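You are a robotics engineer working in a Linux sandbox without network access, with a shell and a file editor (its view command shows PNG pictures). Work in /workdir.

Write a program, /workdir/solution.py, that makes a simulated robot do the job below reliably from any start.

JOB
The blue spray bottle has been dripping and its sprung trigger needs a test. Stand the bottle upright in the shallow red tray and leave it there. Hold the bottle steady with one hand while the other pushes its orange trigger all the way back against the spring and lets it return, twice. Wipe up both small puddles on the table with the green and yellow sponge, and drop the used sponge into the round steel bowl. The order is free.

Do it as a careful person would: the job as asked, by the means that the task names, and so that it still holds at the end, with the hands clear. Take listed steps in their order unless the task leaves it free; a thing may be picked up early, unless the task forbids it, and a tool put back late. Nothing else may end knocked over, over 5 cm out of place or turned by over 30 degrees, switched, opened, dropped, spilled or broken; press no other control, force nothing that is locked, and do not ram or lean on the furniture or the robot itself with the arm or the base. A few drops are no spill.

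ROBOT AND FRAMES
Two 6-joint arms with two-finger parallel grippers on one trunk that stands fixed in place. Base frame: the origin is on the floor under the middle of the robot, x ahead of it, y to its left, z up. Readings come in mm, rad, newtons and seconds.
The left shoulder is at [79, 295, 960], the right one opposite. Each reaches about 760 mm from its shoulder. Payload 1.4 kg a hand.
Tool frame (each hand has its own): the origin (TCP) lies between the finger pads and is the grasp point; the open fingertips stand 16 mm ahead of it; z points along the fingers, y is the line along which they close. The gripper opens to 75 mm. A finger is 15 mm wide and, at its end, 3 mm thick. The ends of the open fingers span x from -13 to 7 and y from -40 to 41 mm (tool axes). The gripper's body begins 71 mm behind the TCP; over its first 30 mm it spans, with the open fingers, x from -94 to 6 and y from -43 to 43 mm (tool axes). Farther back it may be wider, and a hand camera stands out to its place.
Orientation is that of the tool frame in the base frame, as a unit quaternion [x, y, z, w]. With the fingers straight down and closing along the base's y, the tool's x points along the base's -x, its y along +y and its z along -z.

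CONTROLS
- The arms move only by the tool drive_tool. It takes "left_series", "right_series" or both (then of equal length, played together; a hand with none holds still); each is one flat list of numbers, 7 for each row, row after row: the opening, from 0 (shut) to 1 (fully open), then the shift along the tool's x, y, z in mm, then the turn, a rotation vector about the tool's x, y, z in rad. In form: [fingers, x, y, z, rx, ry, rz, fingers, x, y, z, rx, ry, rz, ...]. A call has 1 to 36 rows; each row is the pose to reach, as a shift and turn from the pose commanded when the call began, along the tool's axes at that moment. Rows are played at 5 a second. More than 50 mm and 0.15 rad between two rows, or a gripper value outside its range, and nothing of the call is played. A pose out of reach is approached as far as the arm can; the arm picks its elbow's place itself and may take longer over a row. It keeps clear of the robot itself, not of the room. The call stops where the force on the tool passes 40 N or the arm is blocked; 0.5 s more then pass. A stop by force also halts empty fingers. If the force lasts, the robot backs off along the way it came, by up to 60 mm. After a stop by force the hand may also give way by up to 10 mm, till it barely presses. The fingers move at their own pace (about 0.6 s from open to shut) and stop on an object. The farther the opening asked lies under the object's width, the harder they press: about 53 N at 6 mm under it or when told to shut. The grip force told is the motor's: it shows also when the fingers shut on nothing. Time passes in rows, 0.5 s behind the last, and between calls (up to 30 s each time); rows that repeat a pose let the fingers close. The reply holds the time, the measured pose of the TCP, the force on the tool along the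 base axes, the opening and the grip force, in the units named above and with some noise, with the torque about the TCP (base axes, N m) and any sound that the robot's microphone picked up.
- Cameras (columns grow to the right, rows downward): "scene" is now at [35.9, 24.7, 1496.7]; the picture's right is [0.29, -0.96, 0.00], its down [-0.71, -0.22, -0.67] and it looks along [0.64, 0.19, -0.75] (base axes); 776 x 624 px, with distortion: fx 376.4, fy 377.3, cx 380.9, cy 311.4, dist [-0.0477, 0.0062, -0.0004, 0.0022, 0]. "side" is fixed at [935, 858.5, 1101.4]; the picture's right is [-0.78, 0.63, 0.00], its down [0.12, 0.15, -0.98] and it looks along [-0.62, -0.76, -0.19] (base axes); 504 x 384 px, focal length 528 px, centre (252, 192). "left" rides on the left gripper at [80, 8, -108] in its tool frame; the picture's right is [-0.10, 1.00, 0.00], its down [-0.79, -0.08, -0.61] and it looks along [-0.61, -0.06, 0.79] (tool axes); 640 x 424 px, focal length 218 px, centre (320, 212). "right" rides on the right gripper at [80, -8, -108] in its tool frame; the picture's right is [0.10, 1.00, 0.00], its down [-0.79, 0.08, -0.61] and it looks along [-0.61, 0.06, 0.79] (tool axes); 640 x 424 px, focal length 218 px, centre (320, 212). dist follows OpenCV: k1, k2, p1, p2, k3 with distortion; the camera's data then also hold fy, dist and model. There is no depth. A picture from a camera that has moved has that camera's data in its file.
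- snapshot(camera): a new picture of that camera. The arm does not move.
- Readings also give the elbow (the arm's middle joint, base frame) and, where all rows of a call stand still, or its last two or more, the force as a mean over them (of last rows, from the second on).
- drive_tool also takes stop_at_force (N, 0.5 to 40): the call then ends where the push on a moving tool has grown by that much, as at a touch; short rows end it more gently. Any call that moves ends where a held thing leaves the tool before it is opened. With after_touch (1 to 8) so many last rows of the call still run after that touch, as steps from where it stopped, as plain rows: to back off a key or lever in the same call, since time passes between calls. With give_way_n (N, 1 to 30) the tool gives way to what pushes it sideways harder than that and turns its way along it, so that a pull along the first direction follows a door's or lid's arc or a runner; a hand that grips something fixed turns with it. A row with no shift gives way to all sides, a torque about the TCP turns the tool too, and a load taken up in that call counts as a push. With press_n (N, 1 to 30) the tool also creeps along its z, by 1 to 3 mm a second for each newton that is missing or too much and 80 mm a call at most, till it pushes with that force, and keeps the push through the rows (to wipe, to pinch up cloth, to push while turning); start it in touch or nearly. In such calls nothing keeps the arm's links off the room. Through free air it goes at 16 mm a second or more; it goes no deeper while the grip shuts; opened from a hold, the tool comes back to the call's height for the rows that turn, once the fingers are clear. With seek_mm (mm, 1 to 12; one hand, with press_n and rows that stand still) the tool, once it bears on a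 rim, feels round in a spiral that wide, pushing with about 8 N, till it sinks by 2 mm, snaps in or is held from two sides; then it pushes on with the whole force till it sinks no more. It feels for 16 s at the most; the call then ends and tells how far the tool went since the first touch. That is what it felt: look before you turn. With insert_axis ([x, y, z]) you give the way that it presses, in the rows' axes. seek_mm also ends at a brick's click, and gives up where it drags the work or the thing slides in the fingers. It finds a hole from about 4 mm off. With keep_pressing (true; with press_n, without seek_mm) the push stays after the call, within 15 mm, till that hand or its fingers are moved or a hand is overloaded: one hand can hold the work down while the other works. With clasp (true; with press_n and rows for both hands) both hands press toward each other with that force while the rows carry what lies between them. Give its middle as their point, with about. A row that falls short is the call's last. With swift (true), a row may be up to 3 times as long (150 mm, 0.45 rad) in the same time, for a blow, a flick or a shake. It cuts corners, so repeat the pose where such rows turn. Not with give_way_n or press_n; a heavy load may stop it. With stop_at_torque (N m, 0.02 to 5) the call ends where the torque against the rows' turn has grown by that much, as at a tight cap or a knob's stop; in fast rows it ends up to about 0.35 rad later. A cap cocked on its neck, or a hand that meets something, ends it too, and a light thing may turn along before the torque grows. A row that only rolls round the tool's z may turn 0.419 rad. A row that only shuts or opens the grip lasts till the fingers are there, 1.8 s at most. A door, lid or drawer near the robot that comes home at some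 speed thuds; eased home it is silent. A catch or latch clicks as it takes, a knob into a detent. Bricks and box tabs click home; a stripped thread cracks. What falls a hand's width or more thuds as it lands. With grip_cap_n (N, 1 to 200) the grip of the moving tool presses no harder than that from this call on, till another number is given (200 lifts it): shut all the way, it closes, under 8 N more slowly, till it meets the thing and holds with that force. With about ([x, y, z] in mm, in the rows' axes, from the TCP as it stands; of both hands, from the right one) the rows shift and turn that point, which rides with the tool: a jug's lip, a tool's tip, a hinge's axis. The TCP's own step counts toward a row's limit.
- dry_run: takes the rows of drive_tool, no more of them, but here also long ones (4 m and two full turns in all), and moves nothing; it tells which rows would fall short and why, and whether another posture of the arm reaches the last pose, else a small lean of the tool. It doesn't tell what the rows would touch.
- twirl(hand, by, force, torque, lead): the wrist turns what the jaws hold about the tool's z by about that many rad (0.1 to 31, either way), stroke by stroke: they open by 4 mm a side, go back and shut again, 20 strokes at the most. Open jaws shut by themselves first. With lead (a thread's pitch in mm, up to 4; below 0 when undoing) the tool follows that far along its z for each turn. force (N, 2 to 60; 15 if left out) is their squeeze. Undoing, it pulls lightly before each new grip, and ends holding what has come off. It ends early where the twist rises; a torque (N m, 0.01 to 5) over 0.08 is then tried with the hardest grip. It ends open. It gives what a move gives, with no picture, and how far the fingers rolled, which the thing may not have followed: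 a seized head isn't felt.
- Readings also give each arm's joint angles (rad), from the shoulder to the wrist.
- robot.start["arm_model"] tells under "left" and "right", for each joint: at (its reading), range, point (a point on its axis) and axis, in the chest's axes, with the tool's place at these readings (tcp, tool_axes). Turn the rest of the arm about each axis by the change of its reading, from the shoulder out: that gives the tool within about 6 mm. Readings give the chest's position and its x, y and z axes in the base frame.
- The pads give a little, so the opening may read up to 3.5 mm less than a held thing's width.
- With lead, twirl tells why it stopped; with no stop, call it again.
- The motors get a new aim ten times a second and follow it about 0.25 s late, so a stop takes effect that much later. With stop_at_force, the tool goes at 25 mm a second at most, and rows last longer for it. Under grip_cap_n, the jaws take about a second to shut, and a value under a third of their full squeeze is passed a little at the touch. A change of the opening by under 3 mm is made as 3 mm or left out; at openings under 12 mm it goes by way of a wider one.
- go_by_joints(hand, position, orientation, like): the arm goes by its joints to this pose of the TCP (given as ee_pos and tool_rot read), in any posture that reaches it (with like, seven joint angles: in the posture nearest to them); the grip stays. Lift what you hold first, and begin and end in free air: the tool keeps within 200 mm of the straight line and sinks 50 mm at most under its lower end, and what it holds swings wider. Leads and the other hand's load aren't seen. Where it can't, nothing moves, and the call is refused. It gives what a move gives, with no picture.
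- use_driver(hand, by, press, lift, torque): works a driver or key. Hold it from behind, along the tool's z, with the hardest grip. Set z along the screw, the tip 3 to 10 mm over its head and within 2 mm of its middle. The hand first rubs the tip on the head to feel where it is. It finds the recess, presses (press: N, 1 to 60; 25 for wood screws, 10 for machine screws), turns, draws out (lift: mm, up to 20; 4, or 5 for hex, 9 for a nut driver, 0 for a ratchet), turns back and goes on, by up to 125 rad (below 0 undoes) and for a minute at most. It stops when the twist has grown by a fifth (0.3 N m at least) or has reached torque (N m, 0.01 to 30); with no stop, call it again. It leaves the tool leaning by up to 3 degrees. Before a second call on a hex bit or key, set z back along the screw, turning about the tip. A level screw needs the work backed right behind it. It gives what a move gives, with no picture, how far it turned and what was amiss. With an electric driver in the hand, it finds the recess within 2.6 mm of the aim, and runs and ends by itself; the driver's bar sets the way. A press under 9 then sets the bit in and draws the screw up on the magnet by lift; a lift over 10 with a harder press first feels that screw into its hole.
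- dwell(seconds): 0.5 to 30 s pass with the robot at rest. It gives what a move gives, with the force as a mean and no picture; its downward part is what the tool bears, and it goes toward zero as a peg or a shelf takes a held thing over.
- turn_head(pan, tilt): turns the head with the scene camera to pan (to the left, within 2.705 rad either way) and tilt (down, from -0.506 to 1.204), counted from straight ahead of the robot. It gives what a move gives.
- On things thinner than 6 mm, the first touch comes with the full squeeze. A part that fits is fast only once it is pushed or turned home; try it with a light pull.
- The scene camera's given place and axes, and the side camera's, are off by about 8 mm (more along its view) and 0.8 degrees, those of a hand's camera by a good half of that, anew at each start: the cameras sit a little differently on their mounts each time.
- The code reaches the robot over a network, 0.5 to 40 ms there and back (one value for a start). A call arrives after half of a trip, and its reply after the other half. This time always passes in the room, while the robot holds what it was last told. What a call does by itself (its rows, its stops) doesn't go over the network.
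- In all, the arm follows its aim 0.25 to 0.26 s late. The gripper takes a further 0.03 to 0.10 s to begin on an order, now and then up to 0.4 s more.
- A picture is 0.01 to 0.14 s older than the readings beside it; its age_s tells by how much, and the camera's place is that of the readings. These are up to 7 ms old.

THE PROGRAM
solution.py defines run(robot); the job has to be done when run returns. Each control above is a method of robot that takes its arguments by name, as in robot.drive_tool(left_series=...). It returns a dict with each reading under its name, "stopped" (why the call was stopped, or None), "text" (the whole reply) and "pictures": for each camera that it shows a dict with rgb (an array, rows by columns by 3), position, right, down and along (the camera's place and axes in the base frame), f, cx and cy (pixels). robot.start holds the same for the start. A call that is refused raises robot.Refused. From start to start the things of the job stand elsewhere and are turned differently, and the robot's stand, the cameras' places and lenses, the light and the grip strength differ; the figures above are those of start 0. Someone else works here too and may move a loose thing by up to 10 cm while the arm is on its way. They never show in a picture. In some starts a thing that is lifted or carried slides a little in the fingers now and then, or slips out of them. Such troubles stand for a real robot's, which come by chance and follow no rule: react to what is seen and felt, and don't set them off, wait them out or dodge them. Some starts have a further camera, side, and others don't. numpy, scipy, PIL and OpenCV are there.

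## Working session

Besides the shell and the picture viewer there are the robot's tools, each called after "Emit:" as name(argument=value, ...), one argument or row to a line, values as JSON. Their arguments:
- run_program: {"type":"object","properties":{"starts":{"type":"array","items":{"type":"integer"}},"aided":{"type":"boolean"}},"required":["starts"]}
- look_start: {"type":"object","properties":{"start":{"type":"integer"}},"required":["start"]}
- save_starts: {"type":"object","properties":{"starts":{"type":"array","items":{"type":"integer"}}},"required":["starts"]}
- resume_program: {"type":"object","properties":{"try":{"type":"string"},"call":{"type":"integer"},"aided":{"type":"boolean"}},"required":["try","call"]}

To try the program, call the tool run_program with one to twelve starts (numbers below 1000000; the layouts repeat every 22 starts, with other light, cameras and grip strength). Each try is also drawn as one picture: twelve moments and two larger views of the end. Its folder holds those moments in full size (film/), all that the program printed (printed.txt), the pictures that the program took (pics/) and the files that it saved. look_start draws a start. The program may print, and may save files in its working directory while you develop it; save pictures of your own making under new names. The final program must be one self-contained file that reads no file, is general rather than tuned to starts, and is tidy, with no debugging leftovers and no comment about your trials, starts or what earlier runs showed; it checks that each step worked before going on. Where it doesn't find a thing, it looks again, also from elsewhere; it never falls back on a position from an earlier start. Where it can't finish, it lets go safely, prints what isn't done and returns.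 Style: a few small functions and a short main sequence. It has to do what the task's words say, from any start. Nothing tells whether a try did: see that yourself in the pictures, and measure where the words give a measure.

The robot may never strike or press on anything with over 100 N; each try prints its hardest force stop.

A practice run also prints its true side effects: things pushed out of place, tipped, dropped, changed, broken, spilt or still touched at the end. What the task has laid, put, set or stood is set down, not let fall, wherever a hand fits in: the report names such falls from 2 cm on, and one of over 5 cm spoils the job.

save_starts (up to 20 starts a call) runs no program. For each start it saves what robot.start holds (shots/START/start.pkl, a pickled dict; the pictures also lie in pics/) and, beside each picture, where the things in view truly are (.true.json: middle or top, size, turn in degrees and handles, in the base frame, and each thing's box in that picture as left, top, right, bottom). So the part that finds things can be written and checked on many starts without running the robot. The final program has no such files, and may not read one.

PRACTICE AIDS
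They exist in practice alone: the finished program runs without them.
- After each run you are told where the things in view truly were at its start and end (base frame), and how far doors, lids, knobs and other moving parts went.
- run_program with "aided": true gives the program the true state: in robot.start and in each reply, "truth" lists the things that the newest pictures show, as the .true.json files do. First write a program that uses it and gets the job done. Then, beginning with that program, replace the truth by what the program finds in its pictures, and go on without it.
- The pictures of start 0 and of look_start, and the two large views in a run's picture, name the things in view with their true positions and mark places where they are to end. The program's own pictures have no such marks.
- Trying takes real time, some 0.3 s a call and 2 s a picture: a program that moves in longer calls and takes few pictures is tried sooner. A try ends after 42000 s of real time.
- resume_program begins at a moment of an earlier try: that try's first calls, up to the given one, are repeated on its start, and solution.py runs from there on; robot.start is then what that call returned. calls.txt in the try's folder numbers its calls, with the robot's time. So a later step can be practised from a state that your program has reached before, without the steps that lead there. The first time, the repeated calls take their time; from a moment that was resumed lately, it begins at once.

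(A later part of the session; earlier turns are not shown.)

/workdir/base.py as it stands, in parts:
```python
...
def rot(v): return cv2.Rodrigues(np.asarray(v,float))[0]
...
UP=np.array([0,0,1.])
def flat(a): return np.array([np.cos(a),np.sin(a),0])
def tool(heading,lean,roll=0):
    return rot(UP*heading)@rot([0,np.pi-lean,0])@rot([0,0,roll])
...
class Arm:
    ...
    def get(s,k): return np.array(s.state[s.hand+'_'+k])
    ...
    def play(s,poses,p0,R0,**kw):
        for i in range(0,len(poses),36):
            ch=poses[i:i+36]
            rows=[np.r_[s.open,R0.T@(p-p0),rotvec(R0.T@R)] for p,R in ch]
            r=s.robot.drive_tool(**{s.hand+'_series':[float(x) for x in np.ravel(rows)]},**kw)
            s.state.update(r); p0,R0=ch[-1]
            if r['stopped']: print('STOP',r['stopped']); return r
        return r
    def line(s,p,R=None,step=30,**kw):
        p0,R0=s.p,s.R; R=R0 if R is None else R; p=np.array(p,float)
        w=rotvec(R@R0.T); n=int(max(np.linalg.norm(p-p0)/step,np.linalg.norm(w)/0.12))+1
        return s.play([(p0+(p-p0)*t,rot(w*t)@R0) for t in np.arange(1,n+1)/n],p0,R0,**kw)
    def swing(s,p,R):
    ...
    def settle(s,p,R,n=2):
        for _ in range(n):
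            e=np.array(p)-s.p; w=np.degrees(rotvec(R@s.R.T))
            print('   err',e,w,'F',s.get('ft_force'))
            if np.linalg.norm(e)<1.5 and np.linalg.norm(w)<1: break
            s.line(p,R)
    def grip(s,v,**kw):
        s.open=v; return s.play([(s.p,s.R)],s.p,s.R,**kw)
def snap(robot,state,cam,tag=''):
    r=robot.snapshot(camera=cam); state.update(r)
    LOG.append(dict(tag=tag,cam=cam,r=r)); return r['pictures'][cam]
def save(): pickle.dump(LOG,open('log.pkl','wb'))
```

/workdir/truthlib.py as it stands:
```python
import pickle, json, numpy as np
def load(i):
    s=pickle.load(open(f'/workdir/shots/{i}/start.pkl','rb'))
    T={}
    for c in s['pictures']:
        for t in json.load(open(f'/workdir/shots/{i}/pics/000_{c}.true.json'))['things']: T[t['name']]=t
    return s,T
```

```bash
cd /workdir; ls runs/003_start3 runs/003_start3/pics; cat runs/003_start3/calls.txt | cut -c1-150 | head -8; python3 -c "
import pickle,cv2,numpy as np
L=pickle.load(open('runs/003_start3/log.pkl','rb'))
im=[l['r']['pictures'][l['cam']]['rgb'][:,:,::-1] for l in L]
cv2.imwrite('v/a.png',cv2.resize(im[0],None,fx=1.6,fy=1.6,interpolation=cv2.INTER_CUBIC))
cv2.imwrite('v/b.png',np.vstack([np.hstack(im[1:4]),np.hstack(im[4:7])]))
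print(L[2]['r']['truth'])
"
```

```text
runs/003_start3:
calls.txt
film
film.png
log.pkl
pics
printed.txt
solution.py

runs/003_start3/pics:
000_left.json
000_left.png
000_right.json
000_right.png
000_scene.json
000_scene.png
000_side.json
000_side.png
004_scene.json
004_scene.png
008_left.json
008_left.png
012_left.json
012_left.png
019_left.json
019_left.png
023_left.json
023_left.png
026_left.json
026_left.png
030_left.json
030_left.png
031_scene.json
031_scene.png
032_side.json
032_side.png
1 2.2 s drive_tool
2 3.7 s drive_tool
3 4.8 s turn_head
4 4.8 s snapshot
5 7.7 s drive_tool
6 8.4 s drive_tool
7 9.1 s drive_tool
8 9.1 s snapshot
[{'name': 'spray bottle', 'centre': [443.0, -241.0, 872.0], 'size': [99.0, 52.0, 225.0], 'yaw': -76.0, 'tilt': 0, 'foot_top_z': [760.0, 985.0]}, {'name': 'red scrap tray', 'centre': [445.0, -55.0, 771.0], 'size': [125.0, 85.0, 22.0], 'yaw': -23.0, 'tilt': 0, 'foot_top_z': [760.0, 782.0]}, {'name': 'glass cleaner bottle trigger', 'centre': [436.0, -211.0, 940.0], 'handles': [[434.0, -204.0, 935.0]], 'moves': 'turns', 'axis': [-0.97, -0.24, 0.0], 'pivot': [437.0, -215.0, 963.0], 'now': -0.0, 'shut_open': [0.0, 20.0]}, {'name': 'sponge', 'centre': [358.0, 232.0, 776.0], 'corners': [[387.0, 187.0, 777.0], [389.0, 276.0, 789.0], [329.0, 277.0, 777.0], [327.0, 188.0, 763.0]], 'top_z': 792.0}, {'name': 'rinse bowl', 'centre': [446.0, 446.0, 791.0], 'size': [170.0, 166.0, 63.0], 'yaw': -47.0, 'tilt': 0, 'foot_top_z': [760.0, 823.0]}, {'name': 'spoilt leaf', 'centre': [452.0, -38.0, 765.0], 'size': [77.0, 31.0, 1.0], 'yaw': 171.0, 'tilt': 0, 'foot_top_z': [764.0, 765.0]}, {'name': 'rough flasher leaf', 'centre': [665.0, 334.0, 761.0], 'size': [31.0, 77.0, 1.0], 'yaw': -70.0, 'tilt': 0, 'foot_top_z': [760.0, 761.0]}, {'name': 'spoilt leaf', 'centre':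 [438.0, -71.0, 765.0], 'size': [78.0, 30.0, 1.0], 'yaw': -15.0, 'tilt': 0, 'foot_top_z': [764.0, 765.0]}, {'name': 'marker pen', 'centre': [666.0, 6.0, 779.0], 'size': [13.0, 12.0, 121.0], 'yaw': -169.0, 'tilt': 89, 'foot_top_z': [770.0, 789.0]}, {'name': 'smooth flasher leaf', 'centre': [675.0, 406.0, 761.0], 'size': [31.0, 78.0, 1.0], 'yaw': -98.0, 'tilt': 0, 'foot_top_z': [760.0, 761.0]}, {'name': 'marker cap', 'centre': [675.0, -46.0, 780.0], 'size': [17.0, 18.0, 46.0], 'yaw': -169.0, 'tilt': 89, 'foot_top_z': [768.0, 792.0]}, {'name': 'steel dish', 'centre': [450.0, -500.0, 771.0], 'size': [150.0, 105.0, 22.0], 'yaw': -90.0, 'tilt': 0, 'foot_top_z': [760.0, 782.0]}, {'name': 'pierced flasher leaf', 'centre': [451.0, -500.0, 765.0], 'size': [78.0, 30.0, 1.0], 'yaw': -88.0, 'tilt': 0, 'foot_top_z': [764.0, 765.0]}, {'name': 'spindle cover', 'centre': [815.0, 185.0, 788.0], 'size': [135.0, 135.0, 47.0], 'yaw': -90.0, 'tilt': 0, 'foot_top_z': [764.0, 811.0]}, {'name': 'spare disc', 'centre': [815.0, 185.0, 771.0], 'size': [120.0, 120.0, 1.0], 'yaw': -16.0, 'tilt': 0, 'foot_top_z': [770.0, 772.0]}, {'name': 'spare disc', 'centre': [815.0, 185.0, 770.0], 'size': [120.0, 120.0, 1.0], 'yaw': -53.0, 'tilt': 0, 'foot_top_z': [769.0, 770.0]}]
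```

View /workdir/v/a.png

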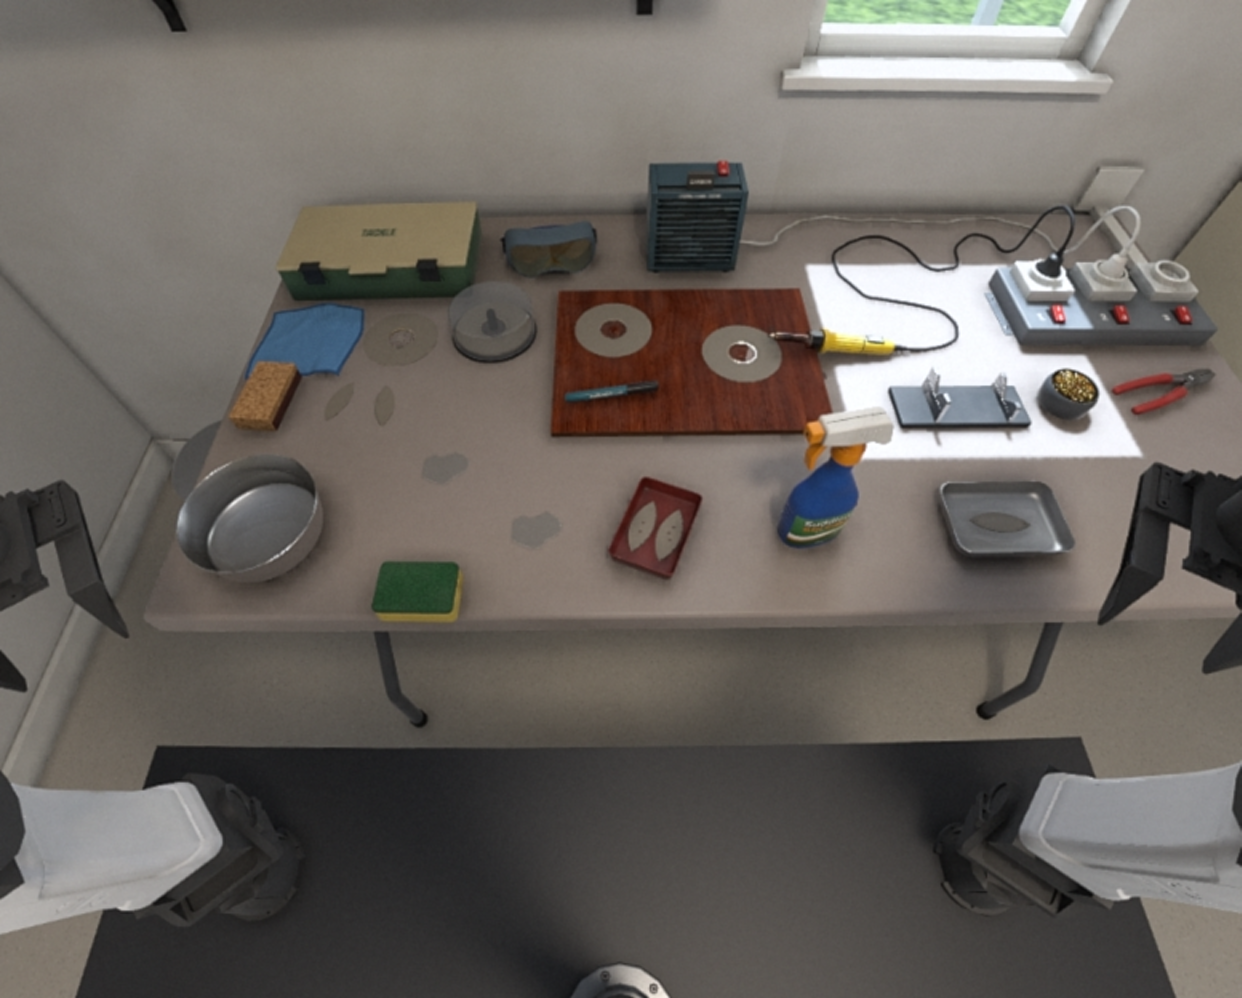

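View /workdir/v/b.png

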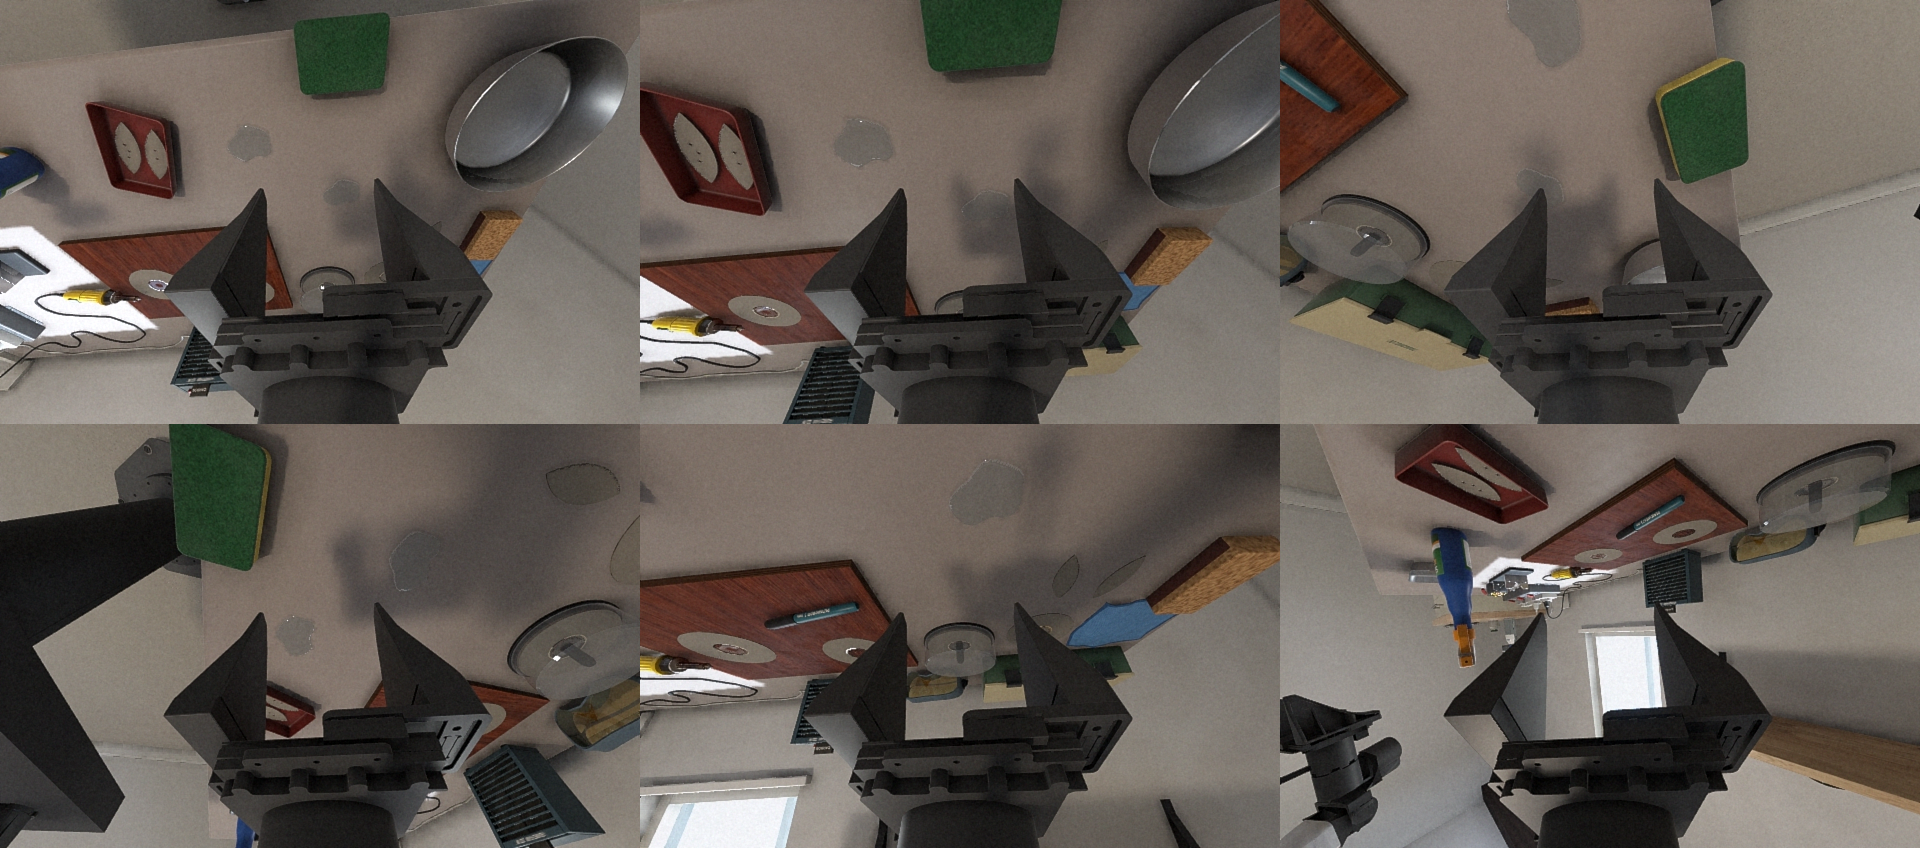

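```bash
cd /workdir; cat > camerr.py <<'E'
from truthlib import *
from base import *
import itertools
def proj(c,P,dx=np.zeros(6)):
    R=rot(dx[3:])@np.c_[c['right'],c['down'],c['along']]
    X=(P-c['position']-dx[:3])@R
    K=np.array([[c['f'],0,c['cx']],[0,c.get('fy',c['f']),c['cy']],[0,0,1]])
    return cv2.projectPoints(X,np.zeros(3),np.zeros(3),K,np.array(c.get('dist',np.zeros(5)),float))[0][:,0]
for i in range(0,12):
    s,T=load(i)
    for cam in ['scene','left','right']:
        c=s['pictures'][cam]; H,W=c['rgb'].shape[:2]
        th=[t for t in json.load(open(f'shots/{i}/pics/000_{cam}.true.json'))['things'] if 'size' in t and t['tilt']==0 and t['name'] not in('rinse bowl','spray bottle')]
        Ps=[np.array(list(itertools.product([-.5,.5],repeat=3)))*t['size']@rot(UP*np.radians(t['yaw'])).T+t['centre'] for t in th]
        def res(dx):
            o=[]
            for t,P in zip(th,Ps):
                u=proj(c,P,dx); b=np.r_[u.min(0),u.max(0)]; tb=np.array(t['box'])
                o+=list((b-tb)*((tb>0)&(tb<[W-1,H-1,W-1,H-1])))
            return np.r_[o,dx[:3]/10,dx[3:]/0.08]
        r0=res(np.zeros(6)); r=least_squares(res,np.zeros(6),x_scale=[1,1,1,.01,.01,.01],loss='soft_l1')
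        print(i,cam,len(th),'rms0 %.1f rms %.1f'%(np.sqrt(np.mean(r0**2)),np.sqrt(np.mean(r.fun**2))),r.x[:3],np.degrees(r.x[3:]))
E
python3 camerr.py
```

```text
0 scene 4 rms0 4.1 rms 2.0 [-9.9  2.3 19.5] [ 0.9  0.6 -0.1]
0 left 4 rms0 4.6 rms 1.9 [-47.6 -13.7  -3.1] [ 2.8 -7.9  0. ]
0 right 4 rms0 6.4 rms 3.8 [-6.3  2.5 -3.2] [ 1.8 -2.2 -0.6]
1 scene 5 rms0 7.5 rms 3.1 [-28.7  -0.2   5.5] [ 1.5 -1.2  0.8]Traceback (most recent call last):
  File "/workdir/camerr.py", line 21, in <module>
    r0=res(np.zeros(6)); r=least_squares(res,np.zeros(6),x_scale=[1,1,1,.01,.01,.01],loss='soft_l1')
  File "/workdir/camerr.py", line 18, in res
    u=proj(c,P,dx); b=np.r_[u.min(0),u.max(0)]; tb=np.array(t['box'])
                                                            ~^^^^^^^
KeyError: 'box'
```

```bash
cd /workdir; cat > ov.py <<'E'
from base import *
import itertools
def proj(c,P,dx=np.zeros(6)):
    R=rot(dx[3:])@np.c_[c['right'],c['down'],c['along']]
    X=(np.asarray(P,float)-c['position']-dx[:3])@R
    K=np.array([[c['f'],0,c['cx']],[0,c.get('fy',c['f']),c['cy']],[0,0,1]])
    u=cv2.projectPoints(X,np.zeros(3),np.zeros(3),K,np.array(c.get('dist',np.zeros(5)),float))[0][:,0]
    u[X[:,2]<20]=np.nan
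    return u
def overlay(c,truth,k=1):
    im=cv2.resize(c['rgb'][:,:,::-1],None,fx=k,fy=k,interpolation=cv2.INTER_CUBIC).copy()
    for t in truth:
        if 'corners' in t: P=np.array(t['corners']); P[:,2]=t['top_z']
        elif 'size' in t and t['tilt']<10:
            if 'bowl' in t['name'] or 'disc' in t['name']: a=np.linspace(0,6.28,24); P=np.c_[np.cos(a),np.sin(a),a*0+1]*.5
            else: P=np.array([[-1,-1,1],[1,-1,1],[1,1,1],[-1,1,1]])*.5
            P=P*t['size']@rot(UP*np.radians(t['yaw'])).T+t['centre']
        else: continue
        u=proj(c,P)
        if np.isfinite(u).all(): cv2.polylines(im,[np.int32(u*k)],True,(0,255,255),1)
    return im
if __name__=='__main__':
    L=pickle.load(open('runs/003_start3/log.pkl','rb'))
    tr={(t['name'],tuple(t['centre'])):t for l in L for t in l['r']['truth']}.values()
    im=[overlay(l['r']['pictures'][l['cam']],tr) for l in L]
    cv2.imwrite('v/b.png',np.vstack([np.hstack(im[1:4]),np.hstack(im[4:7])]))
E
python3 ov.py
```

```text
(no output)
```

View /workdir/v/b.png

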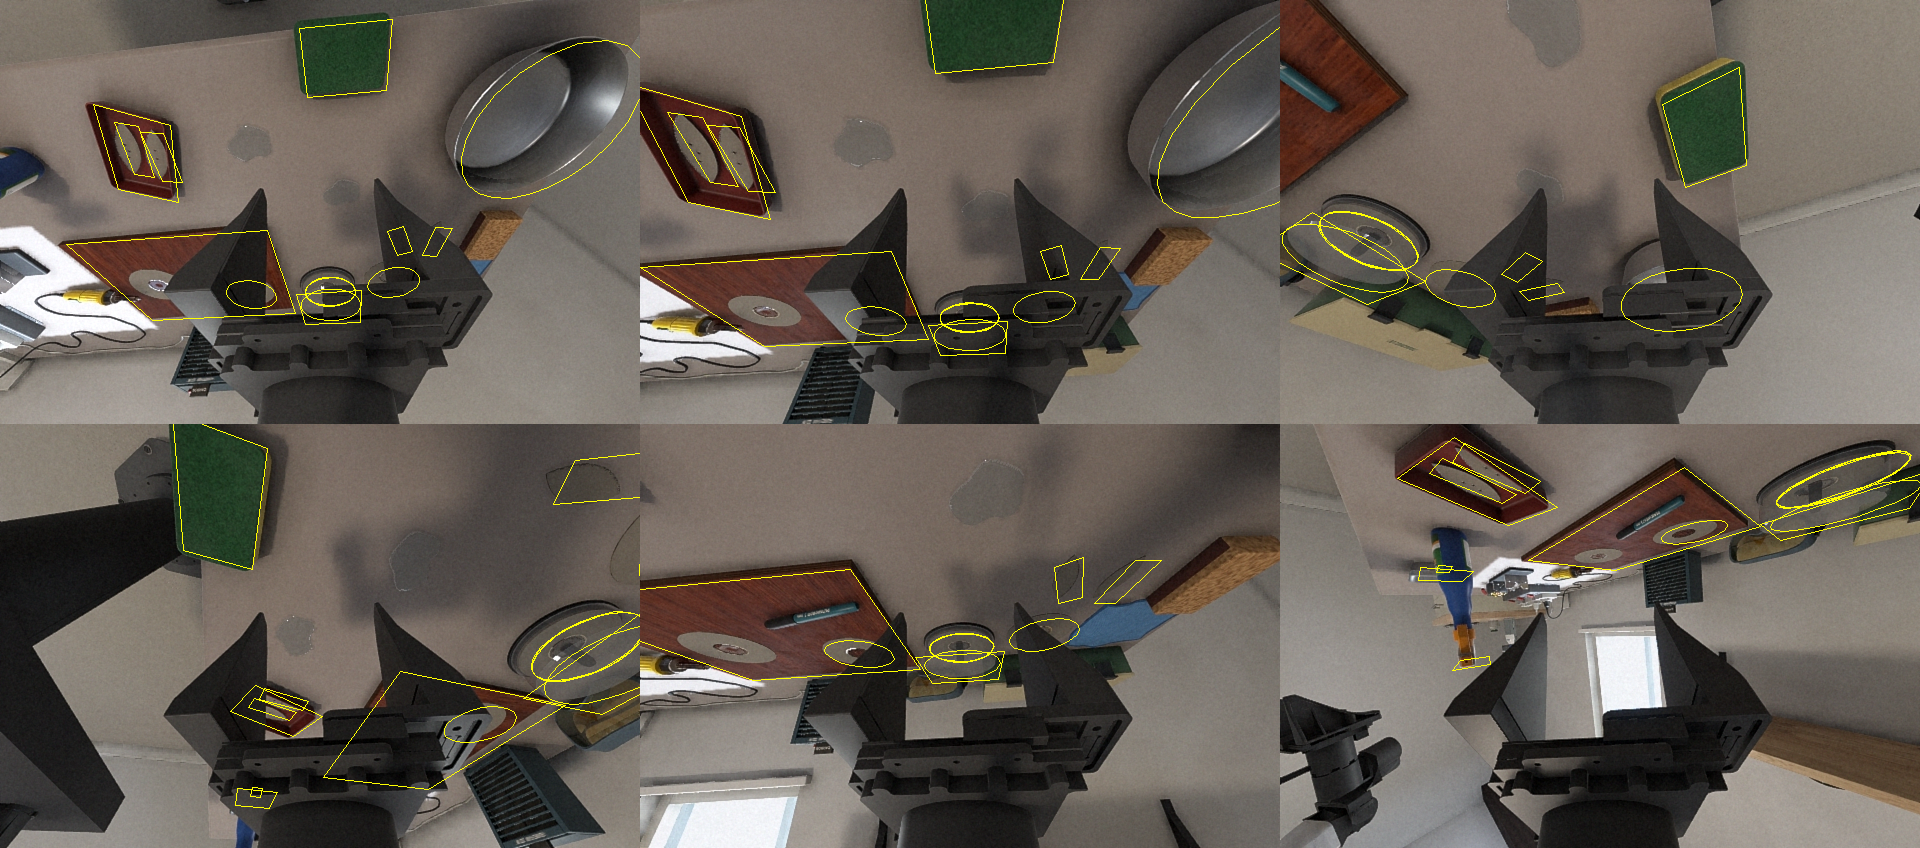

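```bash
cd /workdir; cat > e2.py <<'E'
def tr(st,n):
    return next((t for t in st.get('truth',[]) if n in t['name']),None)
def show(st,tag):
    b=tr(st,'spray bottle'); g=tr(st,'trigger')
    print(tag,'| bottle',b and (b['centre'],b['yaw'],b['tilt'],b['foot_top_z'][0]),'trig',g and (g['now'],g['handles']),'L',st['left_ee_pos'],st['left_ft_force'],'R',st['right_ee_pos'],st['right_ft_force'],st['right_gripper_width'],st['right_gripper_force'])
def run(robot):
    st=dict(robot.start); L=Arm(robot,'left',st); A=Arm(robot,'right',st)
    L.swing([200,420,1015],tool(0.6,0))
    A.swing([200,-420,1015],tool(-0.6,0))
    robot.turn_head(pan=0,tilt=1.0)
    snap(robot,st,'scene','park')
    b=tr(st,'spray bottle'); t=tr(st,'red scrap')
    yaw=np.radians(b['yaw']+180); ty=np.radians(t['yaw']+180)
    ax=np.r_[b['centre'][:2],760]-9.5*flat(yaw)
    be=np.radians(45)
    R=tool(yaw,be); g=ax+208*UP
    A.swing(g-R[:,2]*80,R); A.settle(g-R[:,2]*80,R); snap(robot,st,'right','pre')
    A.line(g-R[:,2]*40,R); A.settle(g-R[:,2]*40,R); snap(robot,st,'right','pre2')
    A.line(g,R,step=10); A.settle(g,R); snap(robot,st,'right','at'); show(st,'at')
    A.grip(0); show(st,'shut'); snap(robot,st,'right','shut')
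    A.line(g+40*UP,R,step=10); A.settle(g+40*UP,R); show(st,'lift');snap(robot,st,'right','lift')
    R=tool(ty,be); ax=np.r_[t['centre'][:2],765]; g=ax+208*UP
    A.line(g+35*UP,R,step=20); A.settle(g+35*UP,R); snap(robot,st,'scene','over');show(st,'over')
    for k in range(10):
        r=A.play([(A.p-5*UP,A.R)],A.p,A.R); show(st,'down')
    snap(robot,st,'scene','down'); show(st,'down')
    u=flat(ty); v=np.cross(UP,u)
    RL=tool(ty-np.pi/2,np.radians(80)); p=ax+165*UP+u*70
    L.open=0
    L.swing(p+v*150,RL); L.settle(p+v*150,RL); snap(robot,st,'left','far')
    L.line(p+v*70,RL); L.settle(p+v*70,RL); snap(robot,st,'left','near')
    L.line(p+v*5,RL,step=10); L.settle(p+v*5,RL); snap(robot,st,'left','front');show(st,'front')
    for k in range(20):
        L.play([(L.p-3*u,L.R)],L.p,L.R); show(st,'push %d'%k)
        if k%4==3: snap(robot,st,'left','push')
    snap(robot,st,'side','push');snap(robot,st,'scene','push');snap(robot,st,'right','push')
    L.play([(L.p+k*10*u,L.R) for k in range(1,7)],L.p,L.R); show(st,'back')
    L.line(p+v*100,RL)
    A.grip(1); show(st,'open')
    A.line(A.p-R[:,2]*80,step=10); show(st,'away')
    save()
E
cat base.py e2.py > solution.py
```

```text
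(no output)
```

Emit:
run_program(
  starts=[2],
  aided=true,
)

```text
start 2: the program ran to its end; ended at 59 s after 78 calls; force stops 0; side effects: sponge was laid on the spill, not wiped over it; picture: runs/004_start2/film.png
truly, at the start (base frame, mm): spray bottle middle [516.0, -228.0, 872.0], turned 164.0 degrees; red scrap tray middle [507.0, -100.0, 771.0], turned -159.0 degrees; glass cleaner bottle trigger middle [546.0, -236.0, 940.0], turned to -0.0 degrees (shut 0.0, open 20.0); sponge middle [356.0, 116.0, 776.0]; rinse bowl middle [442.0, 424.0, 791.0], turned -62.0 degrees; steel dish middle [450.0, -550.0, 771.0], turned -90.0 degrees; pierced flasher leaf middle [451.0, -550.0, 765.0], turned -88.0 degrees; spoilt leaf middle [501.0, -84.0, 765.0], turned -151.0 degrees
truly, at the end (base frame, mm): spray bottle middle [544.0, -99.0, 877.0], turned -159.0 degrees; red scrap tray middle [518.0, -98.0, 771.0], turned -159.0 degrees; glass cleaner bottle trigger middle [572.0, -88.0, 945.0], turned to -0.0 degrees (shut 0.0, open 20.0); sponge middle [356.0, 116.0, 776.0]; rinse bowl middle [442.0, 424.0, 791.0], turned -62.0 degrees; marker pen middle [666.0, -44.0, 779.0], turned -169.0 degrees; spoilt leaf middle [511.0, -82.0, 764.0], turned -151.0 degrees; spoilt leaf middle [524.0, -115.0, 764.0], turned 34.0 degrees; marker cap middle [675.0, -96.0, 780.0], turned -169.0 degrees; green disc middle [805.0, -55.0, 773.0], turned -78.0 degrees; spindle cover middle [815.0, 135.0, 788.0], turned -90.0 degrees; rough flasher leaf middle [665.0, 284.0, 761.0], turned -70.0 degrees; spare disc middle [815.0, 135.0, 771.0], turned -16.0 degrees; spare disc middle [815.0, 135.0, 770.0], turned -53.0 degrees; teak board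 middle [750.0, -165.0, 766.0], turned -90.0 degrees; disc spindle middle [815.0, 135.0, 782.0], turned -90.0 degrees
truly, parts that move: glass cleaner bottle trigger turns from 0 (shut) to 20 (open) degrees: -0 at the start, -0 to -0 on the way, -0 at the end
.2, -2.2] R [517.1, -96.2, 976.4] [0.8, 0.6, 0.0] 23.8 59.9
push 10 | bottle ([530.0, -91.0, 879.0], -159.0, 3, 764.0) trig (-0.0, [[562.0, -76.0, 942.0]]) L [546.1, -77.7, 915.7] [5.6, -1.6, -1.9] R [517.1, -96.2, 976.4] [1.0, 0.1, -0.2] 23.8 60.2
push 11 | bottle ([530.0, -91.0, 879.0], -159.0, 3, 764.0) trig (-0.0, [[562.0, -76.0, 942.0]]) L [539.8, -82.0, 916.8] [5.7, -3.5, -2.1] R [517.1, -96.2, 976.4] [1.0, 0.0, 0.3] 23.8 59.7
push 12 | bottle ([530.0, -91.0, 879.0], -159.0, 3, 764.0) trig (-0.0, [[562.0, -76.0, 942.0]]) L [537.2, -82.3, 917.2] [5.6, -2.7, -1.6] R [517.1, -96.2, 976.4] [0.4, 0.8, -0.1] 23.8 60.0
push 13 | bottle ([530.0, -91.0, 879.0], -159.0, 3, 764.0) trig (-0.0, [[562.0, -76.0, 942.0]]) L [533.9, -84.4, 916.8] [4.7, -1.2, -1.8] R [517.1, -96.2, 976.4] [1.2, 1.9, 0.6] 23.8 60.0
push 14 | bottle ([530.0, -91.0, 879.0], -159.0, 3, 764.0) trig (-0.0, [[562.0, -76.0, 942.0]]) L [532.6, -84.5, 918.4] [6.4, -2.1, -1.6] R [517.1, -96.2, 976.4] [0.6, 0.9, 0.0] 23.8 60.3
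push 15 | bottle ([530.0, -91.0, 879.0], -159.0, 3, 764.0) trig (-0.0, [[562.0, -76.0, 942.0]]) L [531.7, -84.9, 919.4] [8.9, -3.9, -3.7] R [517.1, -96.2, 976.4] [1.4, -0.2, -0.4] 23.8 59.9
push 16 | bottle ([530.0, -91.0, 879.0], -159.0, 3, 764.0) trig (-0.0, [[562.0, -76.0, 942.0]]) L [530.9, -85.0, 920.5] [9.7, -3.8, -3.0] R [517.2, -96.2, 976.4] [1.4, 1.2, -0.6] 23.8 60.1
push 17 | bottle ([530.0, -91.0, 879.0], -159.0, 3, 764.0) trig (-0.0, [[562.0, -76.0, 942.0]]) L [530.4, -85.0, 920.7] [5.4, -1.9, -1.5] R [517.2, -96.2, 976.4] [0.4, 0.4, 0.8] 23.8 60.0
push 18 | bottle ([530.0, -91.0, 879.0], -159.0, 3, 764.0) trig (-0.0, [[562.0, -76.0, 942.0]]) L [529.6, -85.2, 921.8] [7.0, -2.1, -2.8] R [517.1, -96.1, 976.4] [0.5, 0.4, 0.6] 23.8 60.0
push 19 | bottle ([530.0, -91.0, 879.0], -159.0, 3, 764.0) trig (-0.0, [[562.0, -76.0, 942.0]]) L [528.7, -84.1, 922.2] [5.7, -1.7, -2.1] R [517.1, -96.1, 976.4] [0.0, -0.1, 0.4] 23.8 59.9
back | bottle ([540.0, -96.0, 882.0], -160.0, 4, 766.0) trig (-0.0, [[571.0, -81.0, 946.0]]) L [550.9, -87.5, 931.8] [-9.7, 3.0, 1.2] R [523.8, -98.8, 978.4] [2.1, 0.4, -1.7] 23.8 60.2
open | bottle ([544.0, -99.0, 877.0], -159.0, 0, 765.0) trig (-0.0, [[579.0, -86.0, 940.0]]) L [549.8, 30.8, 918.9] [3.9, -1.5, -1.7] R [529.0, -92.8, 984.8] [0.5, 0.5, -1.6] 74.9 0.1
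away | bottle ([544.0, -99.0, 877.0], -159.0, 0, 765.0) trig (-0.0, [[579.0, -86.0, 940.0]]) L [549.7, 30.8, 918.9] [4.3, -2.0, -1.8] R [480.3, -110.2, 1050.2] [3.3, 2.3, 1.4] 74.9 0.1
```

```bash
cd /workdir; cut -c1-250 runs/004_start2/printed.txt | head -62 | sed 's/, / /g'; cat > sheet.py <<'E'
import pickle,cv2,numpy as np,sys
def sheet(ims,cols,out,w=640,h=424):
    o=[]
    for im,tag in ims:
        k=min(w/im.shape[1],h/im.shape[0]); im=cv2.resize(im,None,fx=k,fy=k,interpolation=cv2.INTER_AREA if k<1 else cv2.INTER_CUBIC)
        c=np.zeros((h,w,3),np.uint8); c[:im.shape[0],:im.shape[1]]=im[:h,:w]; cv2.putText(c,tag,(5,18),0,0.6,(0,255,255),2); o.append(c)
    while len(o)%cols: o.append(o[0]*0)
    cv2.imwrite(out,np.vstack([np.hstack(o[i:i+cols]) for i in range(0,len(o),cols)]))
if __name__=='__main__':
    L=pickle.load(open(sys.argv[1]+'/log.pkl','rb'))
    idx=[int(x) for x in sys.argv[2:]] or range(len(L))
    print([(i,l['cam'],l['tag']) for i,l in enumerate(L)])
    sheet([(L[i]['r']['pictures'][L[i]['cam']]['rgb'][:,:,::-1],f"{i} {L[i]['cam']} {L[i]['tag']}") for i in idx],3,'/workdir/v/b.png')
E
python3 sheet.py runs/004_start2 1 3 5 6 8 9 10 15 16
```

```text
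   err [1.3 0.9 0.7] [-0.4 -0.8 -0.3] F [-5.4 -3.5 -4. ]
   err [-0.8  0.8 -1.2] [-0.1  0.2  0.4] F [-0.7 -0.6 -0.9]
   err [ 1.1 -0.6 -3.9] [0.4 1.  0.2] F [-0.1  0.7  2.6]
   err [0.6 0.2 4.3] [-0.  -0.4 -0.2] F [-3.1 -0.1 -2.2]
   err [ 0.6 -1.5 -3.4] [-0.1  0.3  0.2] F [-5.1 -0.5 -0.9]
   err [-0.2 -0.3 -0.7] [-0.1 -0.1  0.4] F [-1.  -0.1  0.5]
at | bottle ([516.0 -228.0 872.0] 164.0 0 760.0) trig (-0.0 [[552.0 -238.0 935.0]]) L [199.1 420.6 1015.6] [2.4 0.7 1.5] R [507.1 -225.1 968.7] [-1.0 -0.1 0.5] 75.0 0.1
shut | bottle ([517.0 -226.0 873.0] 164.0 1 760.0) trig (-0.0 [[553.0 -236.0 935.0]]) L [199.1 420.6 1015.6] [1.8 0.6 1.2] R [508.4 -225.6 969.4] [-0.9 -0.1 2.3] 23.8 59.8
   err [15.8  3.2 28.9] [ 0.7 -5.8 -0.3] F [-1.   0.6 -5.8]
   err [ 3.1 -1.2 12.6] [-0.  -2.6 -0.7] F [-4.1 -1.  -8.9]
lift | bottle ([513.0 -228.0 909.0] 164.0 1 796.0) trig (-0.0 [[550.0 -237.0 971.0]]) L [199.1 420.6 1015.5] [1.6 1.3 0.5] R [506.6 -225.1 1007.7] [4.3 1.1 -4.4] 23.8 60.0
   err [ 0.7  7.4 -4.7] [1.9 1.1 1. ] F [-2.3 -1.4 -6.7]
   err [0.2 1.2 0.2] [ 0.7 -0.3 -0.1] F [-7.8 -3.4 -8.1]
over | bottle ([515.0 -99.0 909.0] -159.0 3 795.0) trig (-0.0 [[550.0 -82.0 971.0]]) L [199.0 420.6 1015.5] [2.0 1.4 1.0] R [506.8 -101.2 1007.8] [-7.8 -3.4 -8.1] 23.8 60.0
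down | bottle ([518.0 -97.0 910.0] -159.0 3 796.0) trig (-0.0 [[552.0 -81.0 972.0]]) L [199.0 420.6 1015.5] [0.7 -0.3 0.8] R [508.9 -100.8 1008.6] [4.7 2.5 -1.3] 23.8 59.9
down | bottle ([519.0 -97.0 906.0] -159.0 3 792.0) trig (-0.0 [[553.0 -80.0 968.0]]) L [199.0 420.6 1015.5] [1.8 0.4 0.7] R [509.2 -99.9 1004.5] [0.9 0.2 -1.8] 23.8 59.9
down | bottle ([520.0 -96.0 903.0] -159.0 3 789.0) trig (-0.0 [[554.0 -80.0 965.0]]) L [199.0 420.6 1015.5] [0.9 -0.5 0.7] R [510.3 -98.7 1001.1] [4.0 1.6 -1.5] 23.8 60.1
down | bottle ([520.0 -96.0 897.0] -159.0 3 783.0) trig (-0.0 [[554.0 -80.0 960.0]]) L [199.0 420.6 1015.5] [2.2 -0.2 -0.2] R [510.2 -98.9 995.9] [3.2 0.3 -0.5] 23.8 59.7
down | bottle ([520.0 -96.0 891.0] -159.0 3 778.0) trig (-0.0 [[554.0 -80.0 954.0]]) L [199.0 420.6 1015.4] [1.6 1.0 1.2] R [510.3 -99.1 990.0] [0.6 -0.2 -2.4] 23.8 60.3
down | bottle ([520.0 -96.0 886.0] -159.0 3 772.0) trig (-0.0 [[555.0 -80.0 948.0]]) L [199.0 420.6 1015.4] [1.7 0.5 0.8] R [510.7 -99.2 984.6] [0.7 -0.2 -2.2] 23.8 59.8
down | bottle ([521.0 -96.0 882.0] -159.0 3 768.0) trig (-0.0 [[555.0 -79.0 945.0]]) L [199.0 420.6 1015.4] [1.9 0.8 1.2] R [511.5 -99.1 980.8] [-0.6 -0.9 -3.5] 23.8 59.9
down | bottle ([521.0 -95.0 878.0] -159.0 3 765.0) trig (-0.0 [[556.0 -79.0 941.0]]) L [198.9 420.6 1015.4] [2.4 0.3 1.3] R [511.8 -98.6 976.6] [0.2 0.6 -2.5] 23.8 59.5
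down | bottle ([525.0 -93.0 878.0] -159.0 3 764.0) trig (-0.0 [[559.0 -78.0 941.0]]) L [198.9 420.6 1015.4] [1.2 0.5 1.1] R [514.5 -97.7 976.4] [1.6 0.6 -0.2] 23.8 60.0
down | bottle ([529.0 -91.0 879.0] -159.0 3 764.0) trig (-0.0 [[562.0 -76.0 942.0]]) L [198.9 420.6 1015.4] [0.7 1.1 0.7] R [516.7 -96.3 976.5] [2.2 1.8 1.2] 23.8 60.0
down | bottle ([529.0 -91.0 879.0] -159.0 3 764.0) trig (-0.0 [[562.0 -76.0 942.0]]) L [198.9 420.6 1015.4] [0.7 1.1 0.7] R [516.7 -96.3 976.5] [2.2 1.8 1.2] 23.8 60.0
   err [-3.  -0.6 -7.7] [ 0.3  0.5 -0.2] F [-0.7  1.5  1.1]
   err [-0.3 -0.2  0.1] [ 0.  -0.1 -0.1] F [0.  1.1 3.2]
   err [ 4.5 -1.2  1.1] [-0.   0.6  0.6] F [-6.5  2.6  0.9]
   err [-0.2  0.1  1.5] [ 0.2 -0.1  0.2] F [-7.1  2.3  0.2]
   err [ 0.1 -0.3 -3.8] [0.2 0.5 0. ] F [-5.2  3.9  1.5]
   err [-0.5  0.7  1.5] [-0.1  0.2  0.1] F [1.2 0.3 0.5]
front | bottle ([529.0 -91.0 879.0] -159.0 3 764.0) trig (-0.0 [[562.0 -76.0 942.0]]) L [571.3 -70.8 928.3] [-2.7 1.1 0.2] R [517.0 -96.1 976.4] [1.1 0.5 0.2] 23.8 60.2
push 0 | bottle ([529.0 -91.0 879.0] -159.0 3 764.0) trig (-0.0 [[562.0 -76.0 942.0]]) L [569.8 -72.3 927.8] [3.3 -0.8 0.7] R [517.0 -96.1 976.4] [1.2 0.8 -1.0] 23.8 59.9
push 1 | bottle ([530.0 -91.0 879.0] -159.0 3 764.0) trig (-0.0 [[562.0 -76.0 942.0]]) L [565.8 -73.1 921.7] [3.0 -2.6 -0.5] R [517.0 -96.1 976.4] [0.7 0.8 -0.4] 23.8 59.9
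push 2 | bottle ([530.0 -91.0 879.0] -159.0 3 764.0) trig (-0.0 [[562.0 -76.0 942.0]]) L [563.4 -74.2 918.2] [4.9 -1.9 -0.6] R [517.0 -96.1 976.4] [1.0 -0.2 -0.2] 23.8 60.6
push 3 | bottle ([530.0 -91.0 879.0] -159.0 3 764.0) trig (-0.0 [[562.0 -76.0 942.0]]) L [560.9 -74.8 916.3] [5.4 -2.8 -2.4] R [517.0 -96.1 976.4] [1.4 0.5 0.6] 23.8 60.2
push 4 | bottle ([530.0 -91.0 879.0] -159.0 3 764.0) trig (-0.0 [[562.0 -76.0 942.0]]) L [558.5 -74.6 916.8] [6.2 -2.0 -1.9] R [517.0 -96.1 976.4] [1.5 0.9 0.1] 23.8 60.2
push 5 | bottle ([530.0 -91.0 879.0] -159.0 3 764.0) trig (-0.0 [[562.0 -76.0 942.0]]) L [558.2 -74.5 917.1] [8.0 -2.9 -2.7] R [517.0 -96.1 976.4] [0.6 -0.2 1.2] 23.8 59.8
push 6 | bottle ([530.0 -91.0 879.0] -159.0 3 764.0) trig (-0.0 [[562.0 -76.0 942.0]]) L [557.9 -74.2 917.1] [6.7 -3.0 -1.8] R [517.0 -96.1 976.4] [0.7 0.5 0.1] 23.8 59.9
push 7 | bottle ([530.0 -91.0 879.0] -159.0 3 764.0) trig (-0.0 [[562.0 -75.0 942.0]]) L [557.2 -73.9 917.2] [8.1 -1.4 -2.6] R [517.0 -96.1 976.4] [1.0 0.5 1.0] 23.8 60.1
push 8 | bottle ([530.0 -91.0 879.0] -159.0 3 764.0) trig (-0.0 [[562.0 -75.0 942.0]]) L [555.4 -73.6 917.0] [6.5 -0.5 -1.8] R [517.0 -96.1 976.4] [0.3 0.1 0.1] 23.8 59.6
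push 9 | bottle ([530.0 -91.0 879.0] -159.0 3 764.0) trig (-0.0 [[562.0 -76.0 942.0]]) L [549.2 -76.3 915.8] [5.1 -1.2 -2.2] R [517.1 -96.2 976.4] [0.8 0.6 0.0] 23.8 59.9
push 10 | bottle ([530.0 -91.0 879.0] -159.0 3 764.0) trig (-0.0 [[562.0 -76.0 942.0]]) L [546.1 -77.7 915.7] [5.6 -1.6 -1.9] R [517.1 -96.2 976.4] [1.0 0.1 -0.2] 23.8 60.2
push 11 | bottle ([530.0 -91.0 879.0] -159.0 3 764.0) trig (-0.0 [[562.0 -76.0 942.0]]) L [539.8 -82.0 916.8] [5.7 -3.5 -2.1] R [517.1 -96.2 976.4] [1.0 0.0 0.3] 23.8 59.7
push 12 | bottle ([530.0 -91.0 879.0] -159.0 3 764.0) trig (-0.0 [[562.0 -76.0 942.0]]) L [537.2 -82.3 917.2] [5.6 -2.7 -1.6] R [517.1 -96.2 976.4] [0.4 0.8 -0.1] 23.8 60.0
push 13 | bottle ([530.0 -91.0 879.0] -159.0 3 764.0) trig (-0.0 [[562.0 -76.0 942.0]]) L [533.9 -84.4 916.8] [4.7 -1.2 -1.8] R [517.1 -96.2 976.4] [1.2 1.9 0.6] 23.8 60.0
push 14 | bottle ([530.0 -91.0 879.0] -159.0 3 764.0) trig (-0.0 [[562.0 -76.0 942.0]]) L [532.6 -84.5 918.4] [6.4 -2.1 -1.6] R [517.1 -96.2 976.4] [0.6 0.9 0.0] 23.8 60.3
push 15 | bottle ([530.0 -91.0 879.0] -159.0 3 764.0) trig (-0.0 [[562.0 -76.0 942.0]]) L [531.7 -84.9 919.4] [8.9 -3.9 -3.7] R [517.1 -96.2 976.4] [1.4 -0.2 -0.4] 23.8 59.9
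push 16 | bottle ([530.0 -91.0 879.0] -159.0 3 764.0) trig (-0.0 [[562.0 -76.0 942.0]]) L [530.9 -85.0 920.5] [9.7 -3.8 -3.0] R [517.2 -96.2 976.4] [1.4 1.2 -0.6] 23.8 60.1
push 17 | bottle ([530.0 -91.0 879.0] -159.0 3 764.0) trig (-0.0 [[562.0 -76.0 942.0]]) L [530.4 -85.0 920.7] [5.4 -1.9 -1.5] R [517.2 -96.2 976.4] [0.4 0.4 0.8] 23.8 60.0
push 18 | bottle ([530.0 -91.0 879.0] -159.0 3 764.0) trig (-0.0 [[562.0 -76.0 942.0]]) L [529.6 -85.2 921.8] [7.0 -2.1 -2.8] R [517.1 -96.1 976.4] [0.5 0.4 0.6] 23.8 60.0
push 19 | bottle ([530.0 -91.0 879.0] -159.0 3 764.0) trig (-0.0 [[562.0 -76.0 942.0]]) L [528.7 -84.1 922.2] [5.7 -1.7 -2.1] R [517.1 -96.1 976.4] [0.0 -0.1 0.4] 23.8 59.9
back | bottle ([540.0 -96.0 882.0] -160.0 4 766.0) trig (-0.0 [[571.0 -81.0 946.0]]) L [550.9 -87.5 931.8] [-9.7 3.0 1.2] R [523.8 -98.8 978.4] [2.1 0.4 -1.7] 23.8 60.2
open | bottle ([544.0 -99.0 877.0] -159.0 0 765.0) trig (-0.0 [[579.0 -86.0 940.0]]) L [549.8 30.8 918.9] [3.9 -1.5 -1.7] R [529.0 -92.8 984.8] [0.5 0.5 -1.6] 74.9 0.1
away | bottle ([544.0 -99.0 877.0] -159.0 0 765.0) trig (-0.0 [[579.0 -86.0 940.0]]) L [549.7 30.8 918.9] [4.3 -2.0 -1.8] R [480.3 -110.2 1050.2] [3.3 2.3 1.4] 74.9 0.1
[(0, 'scene', 'park'), (1, 'right', 'pre'), (2, 'right', 'pre2'), (3, 'right', 'at'), (4, 'right', 'shut'), (5, 'right', 'lift'), (6, 'scene', 'over'), (7, 'scene', 'down'), (8, 'left', 'far'), (9, 'left', 'near'), (10, 'left', 'front'), (11, 'left', 'push'), (12, 'left', 'push'), (13, 'left', 'push'), (14, 'left', 'push'), (15, 'left', 'push'), (16, 'side', 'push'), (17, 'scene', 'push'), (18, 'right', 'push')]
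```

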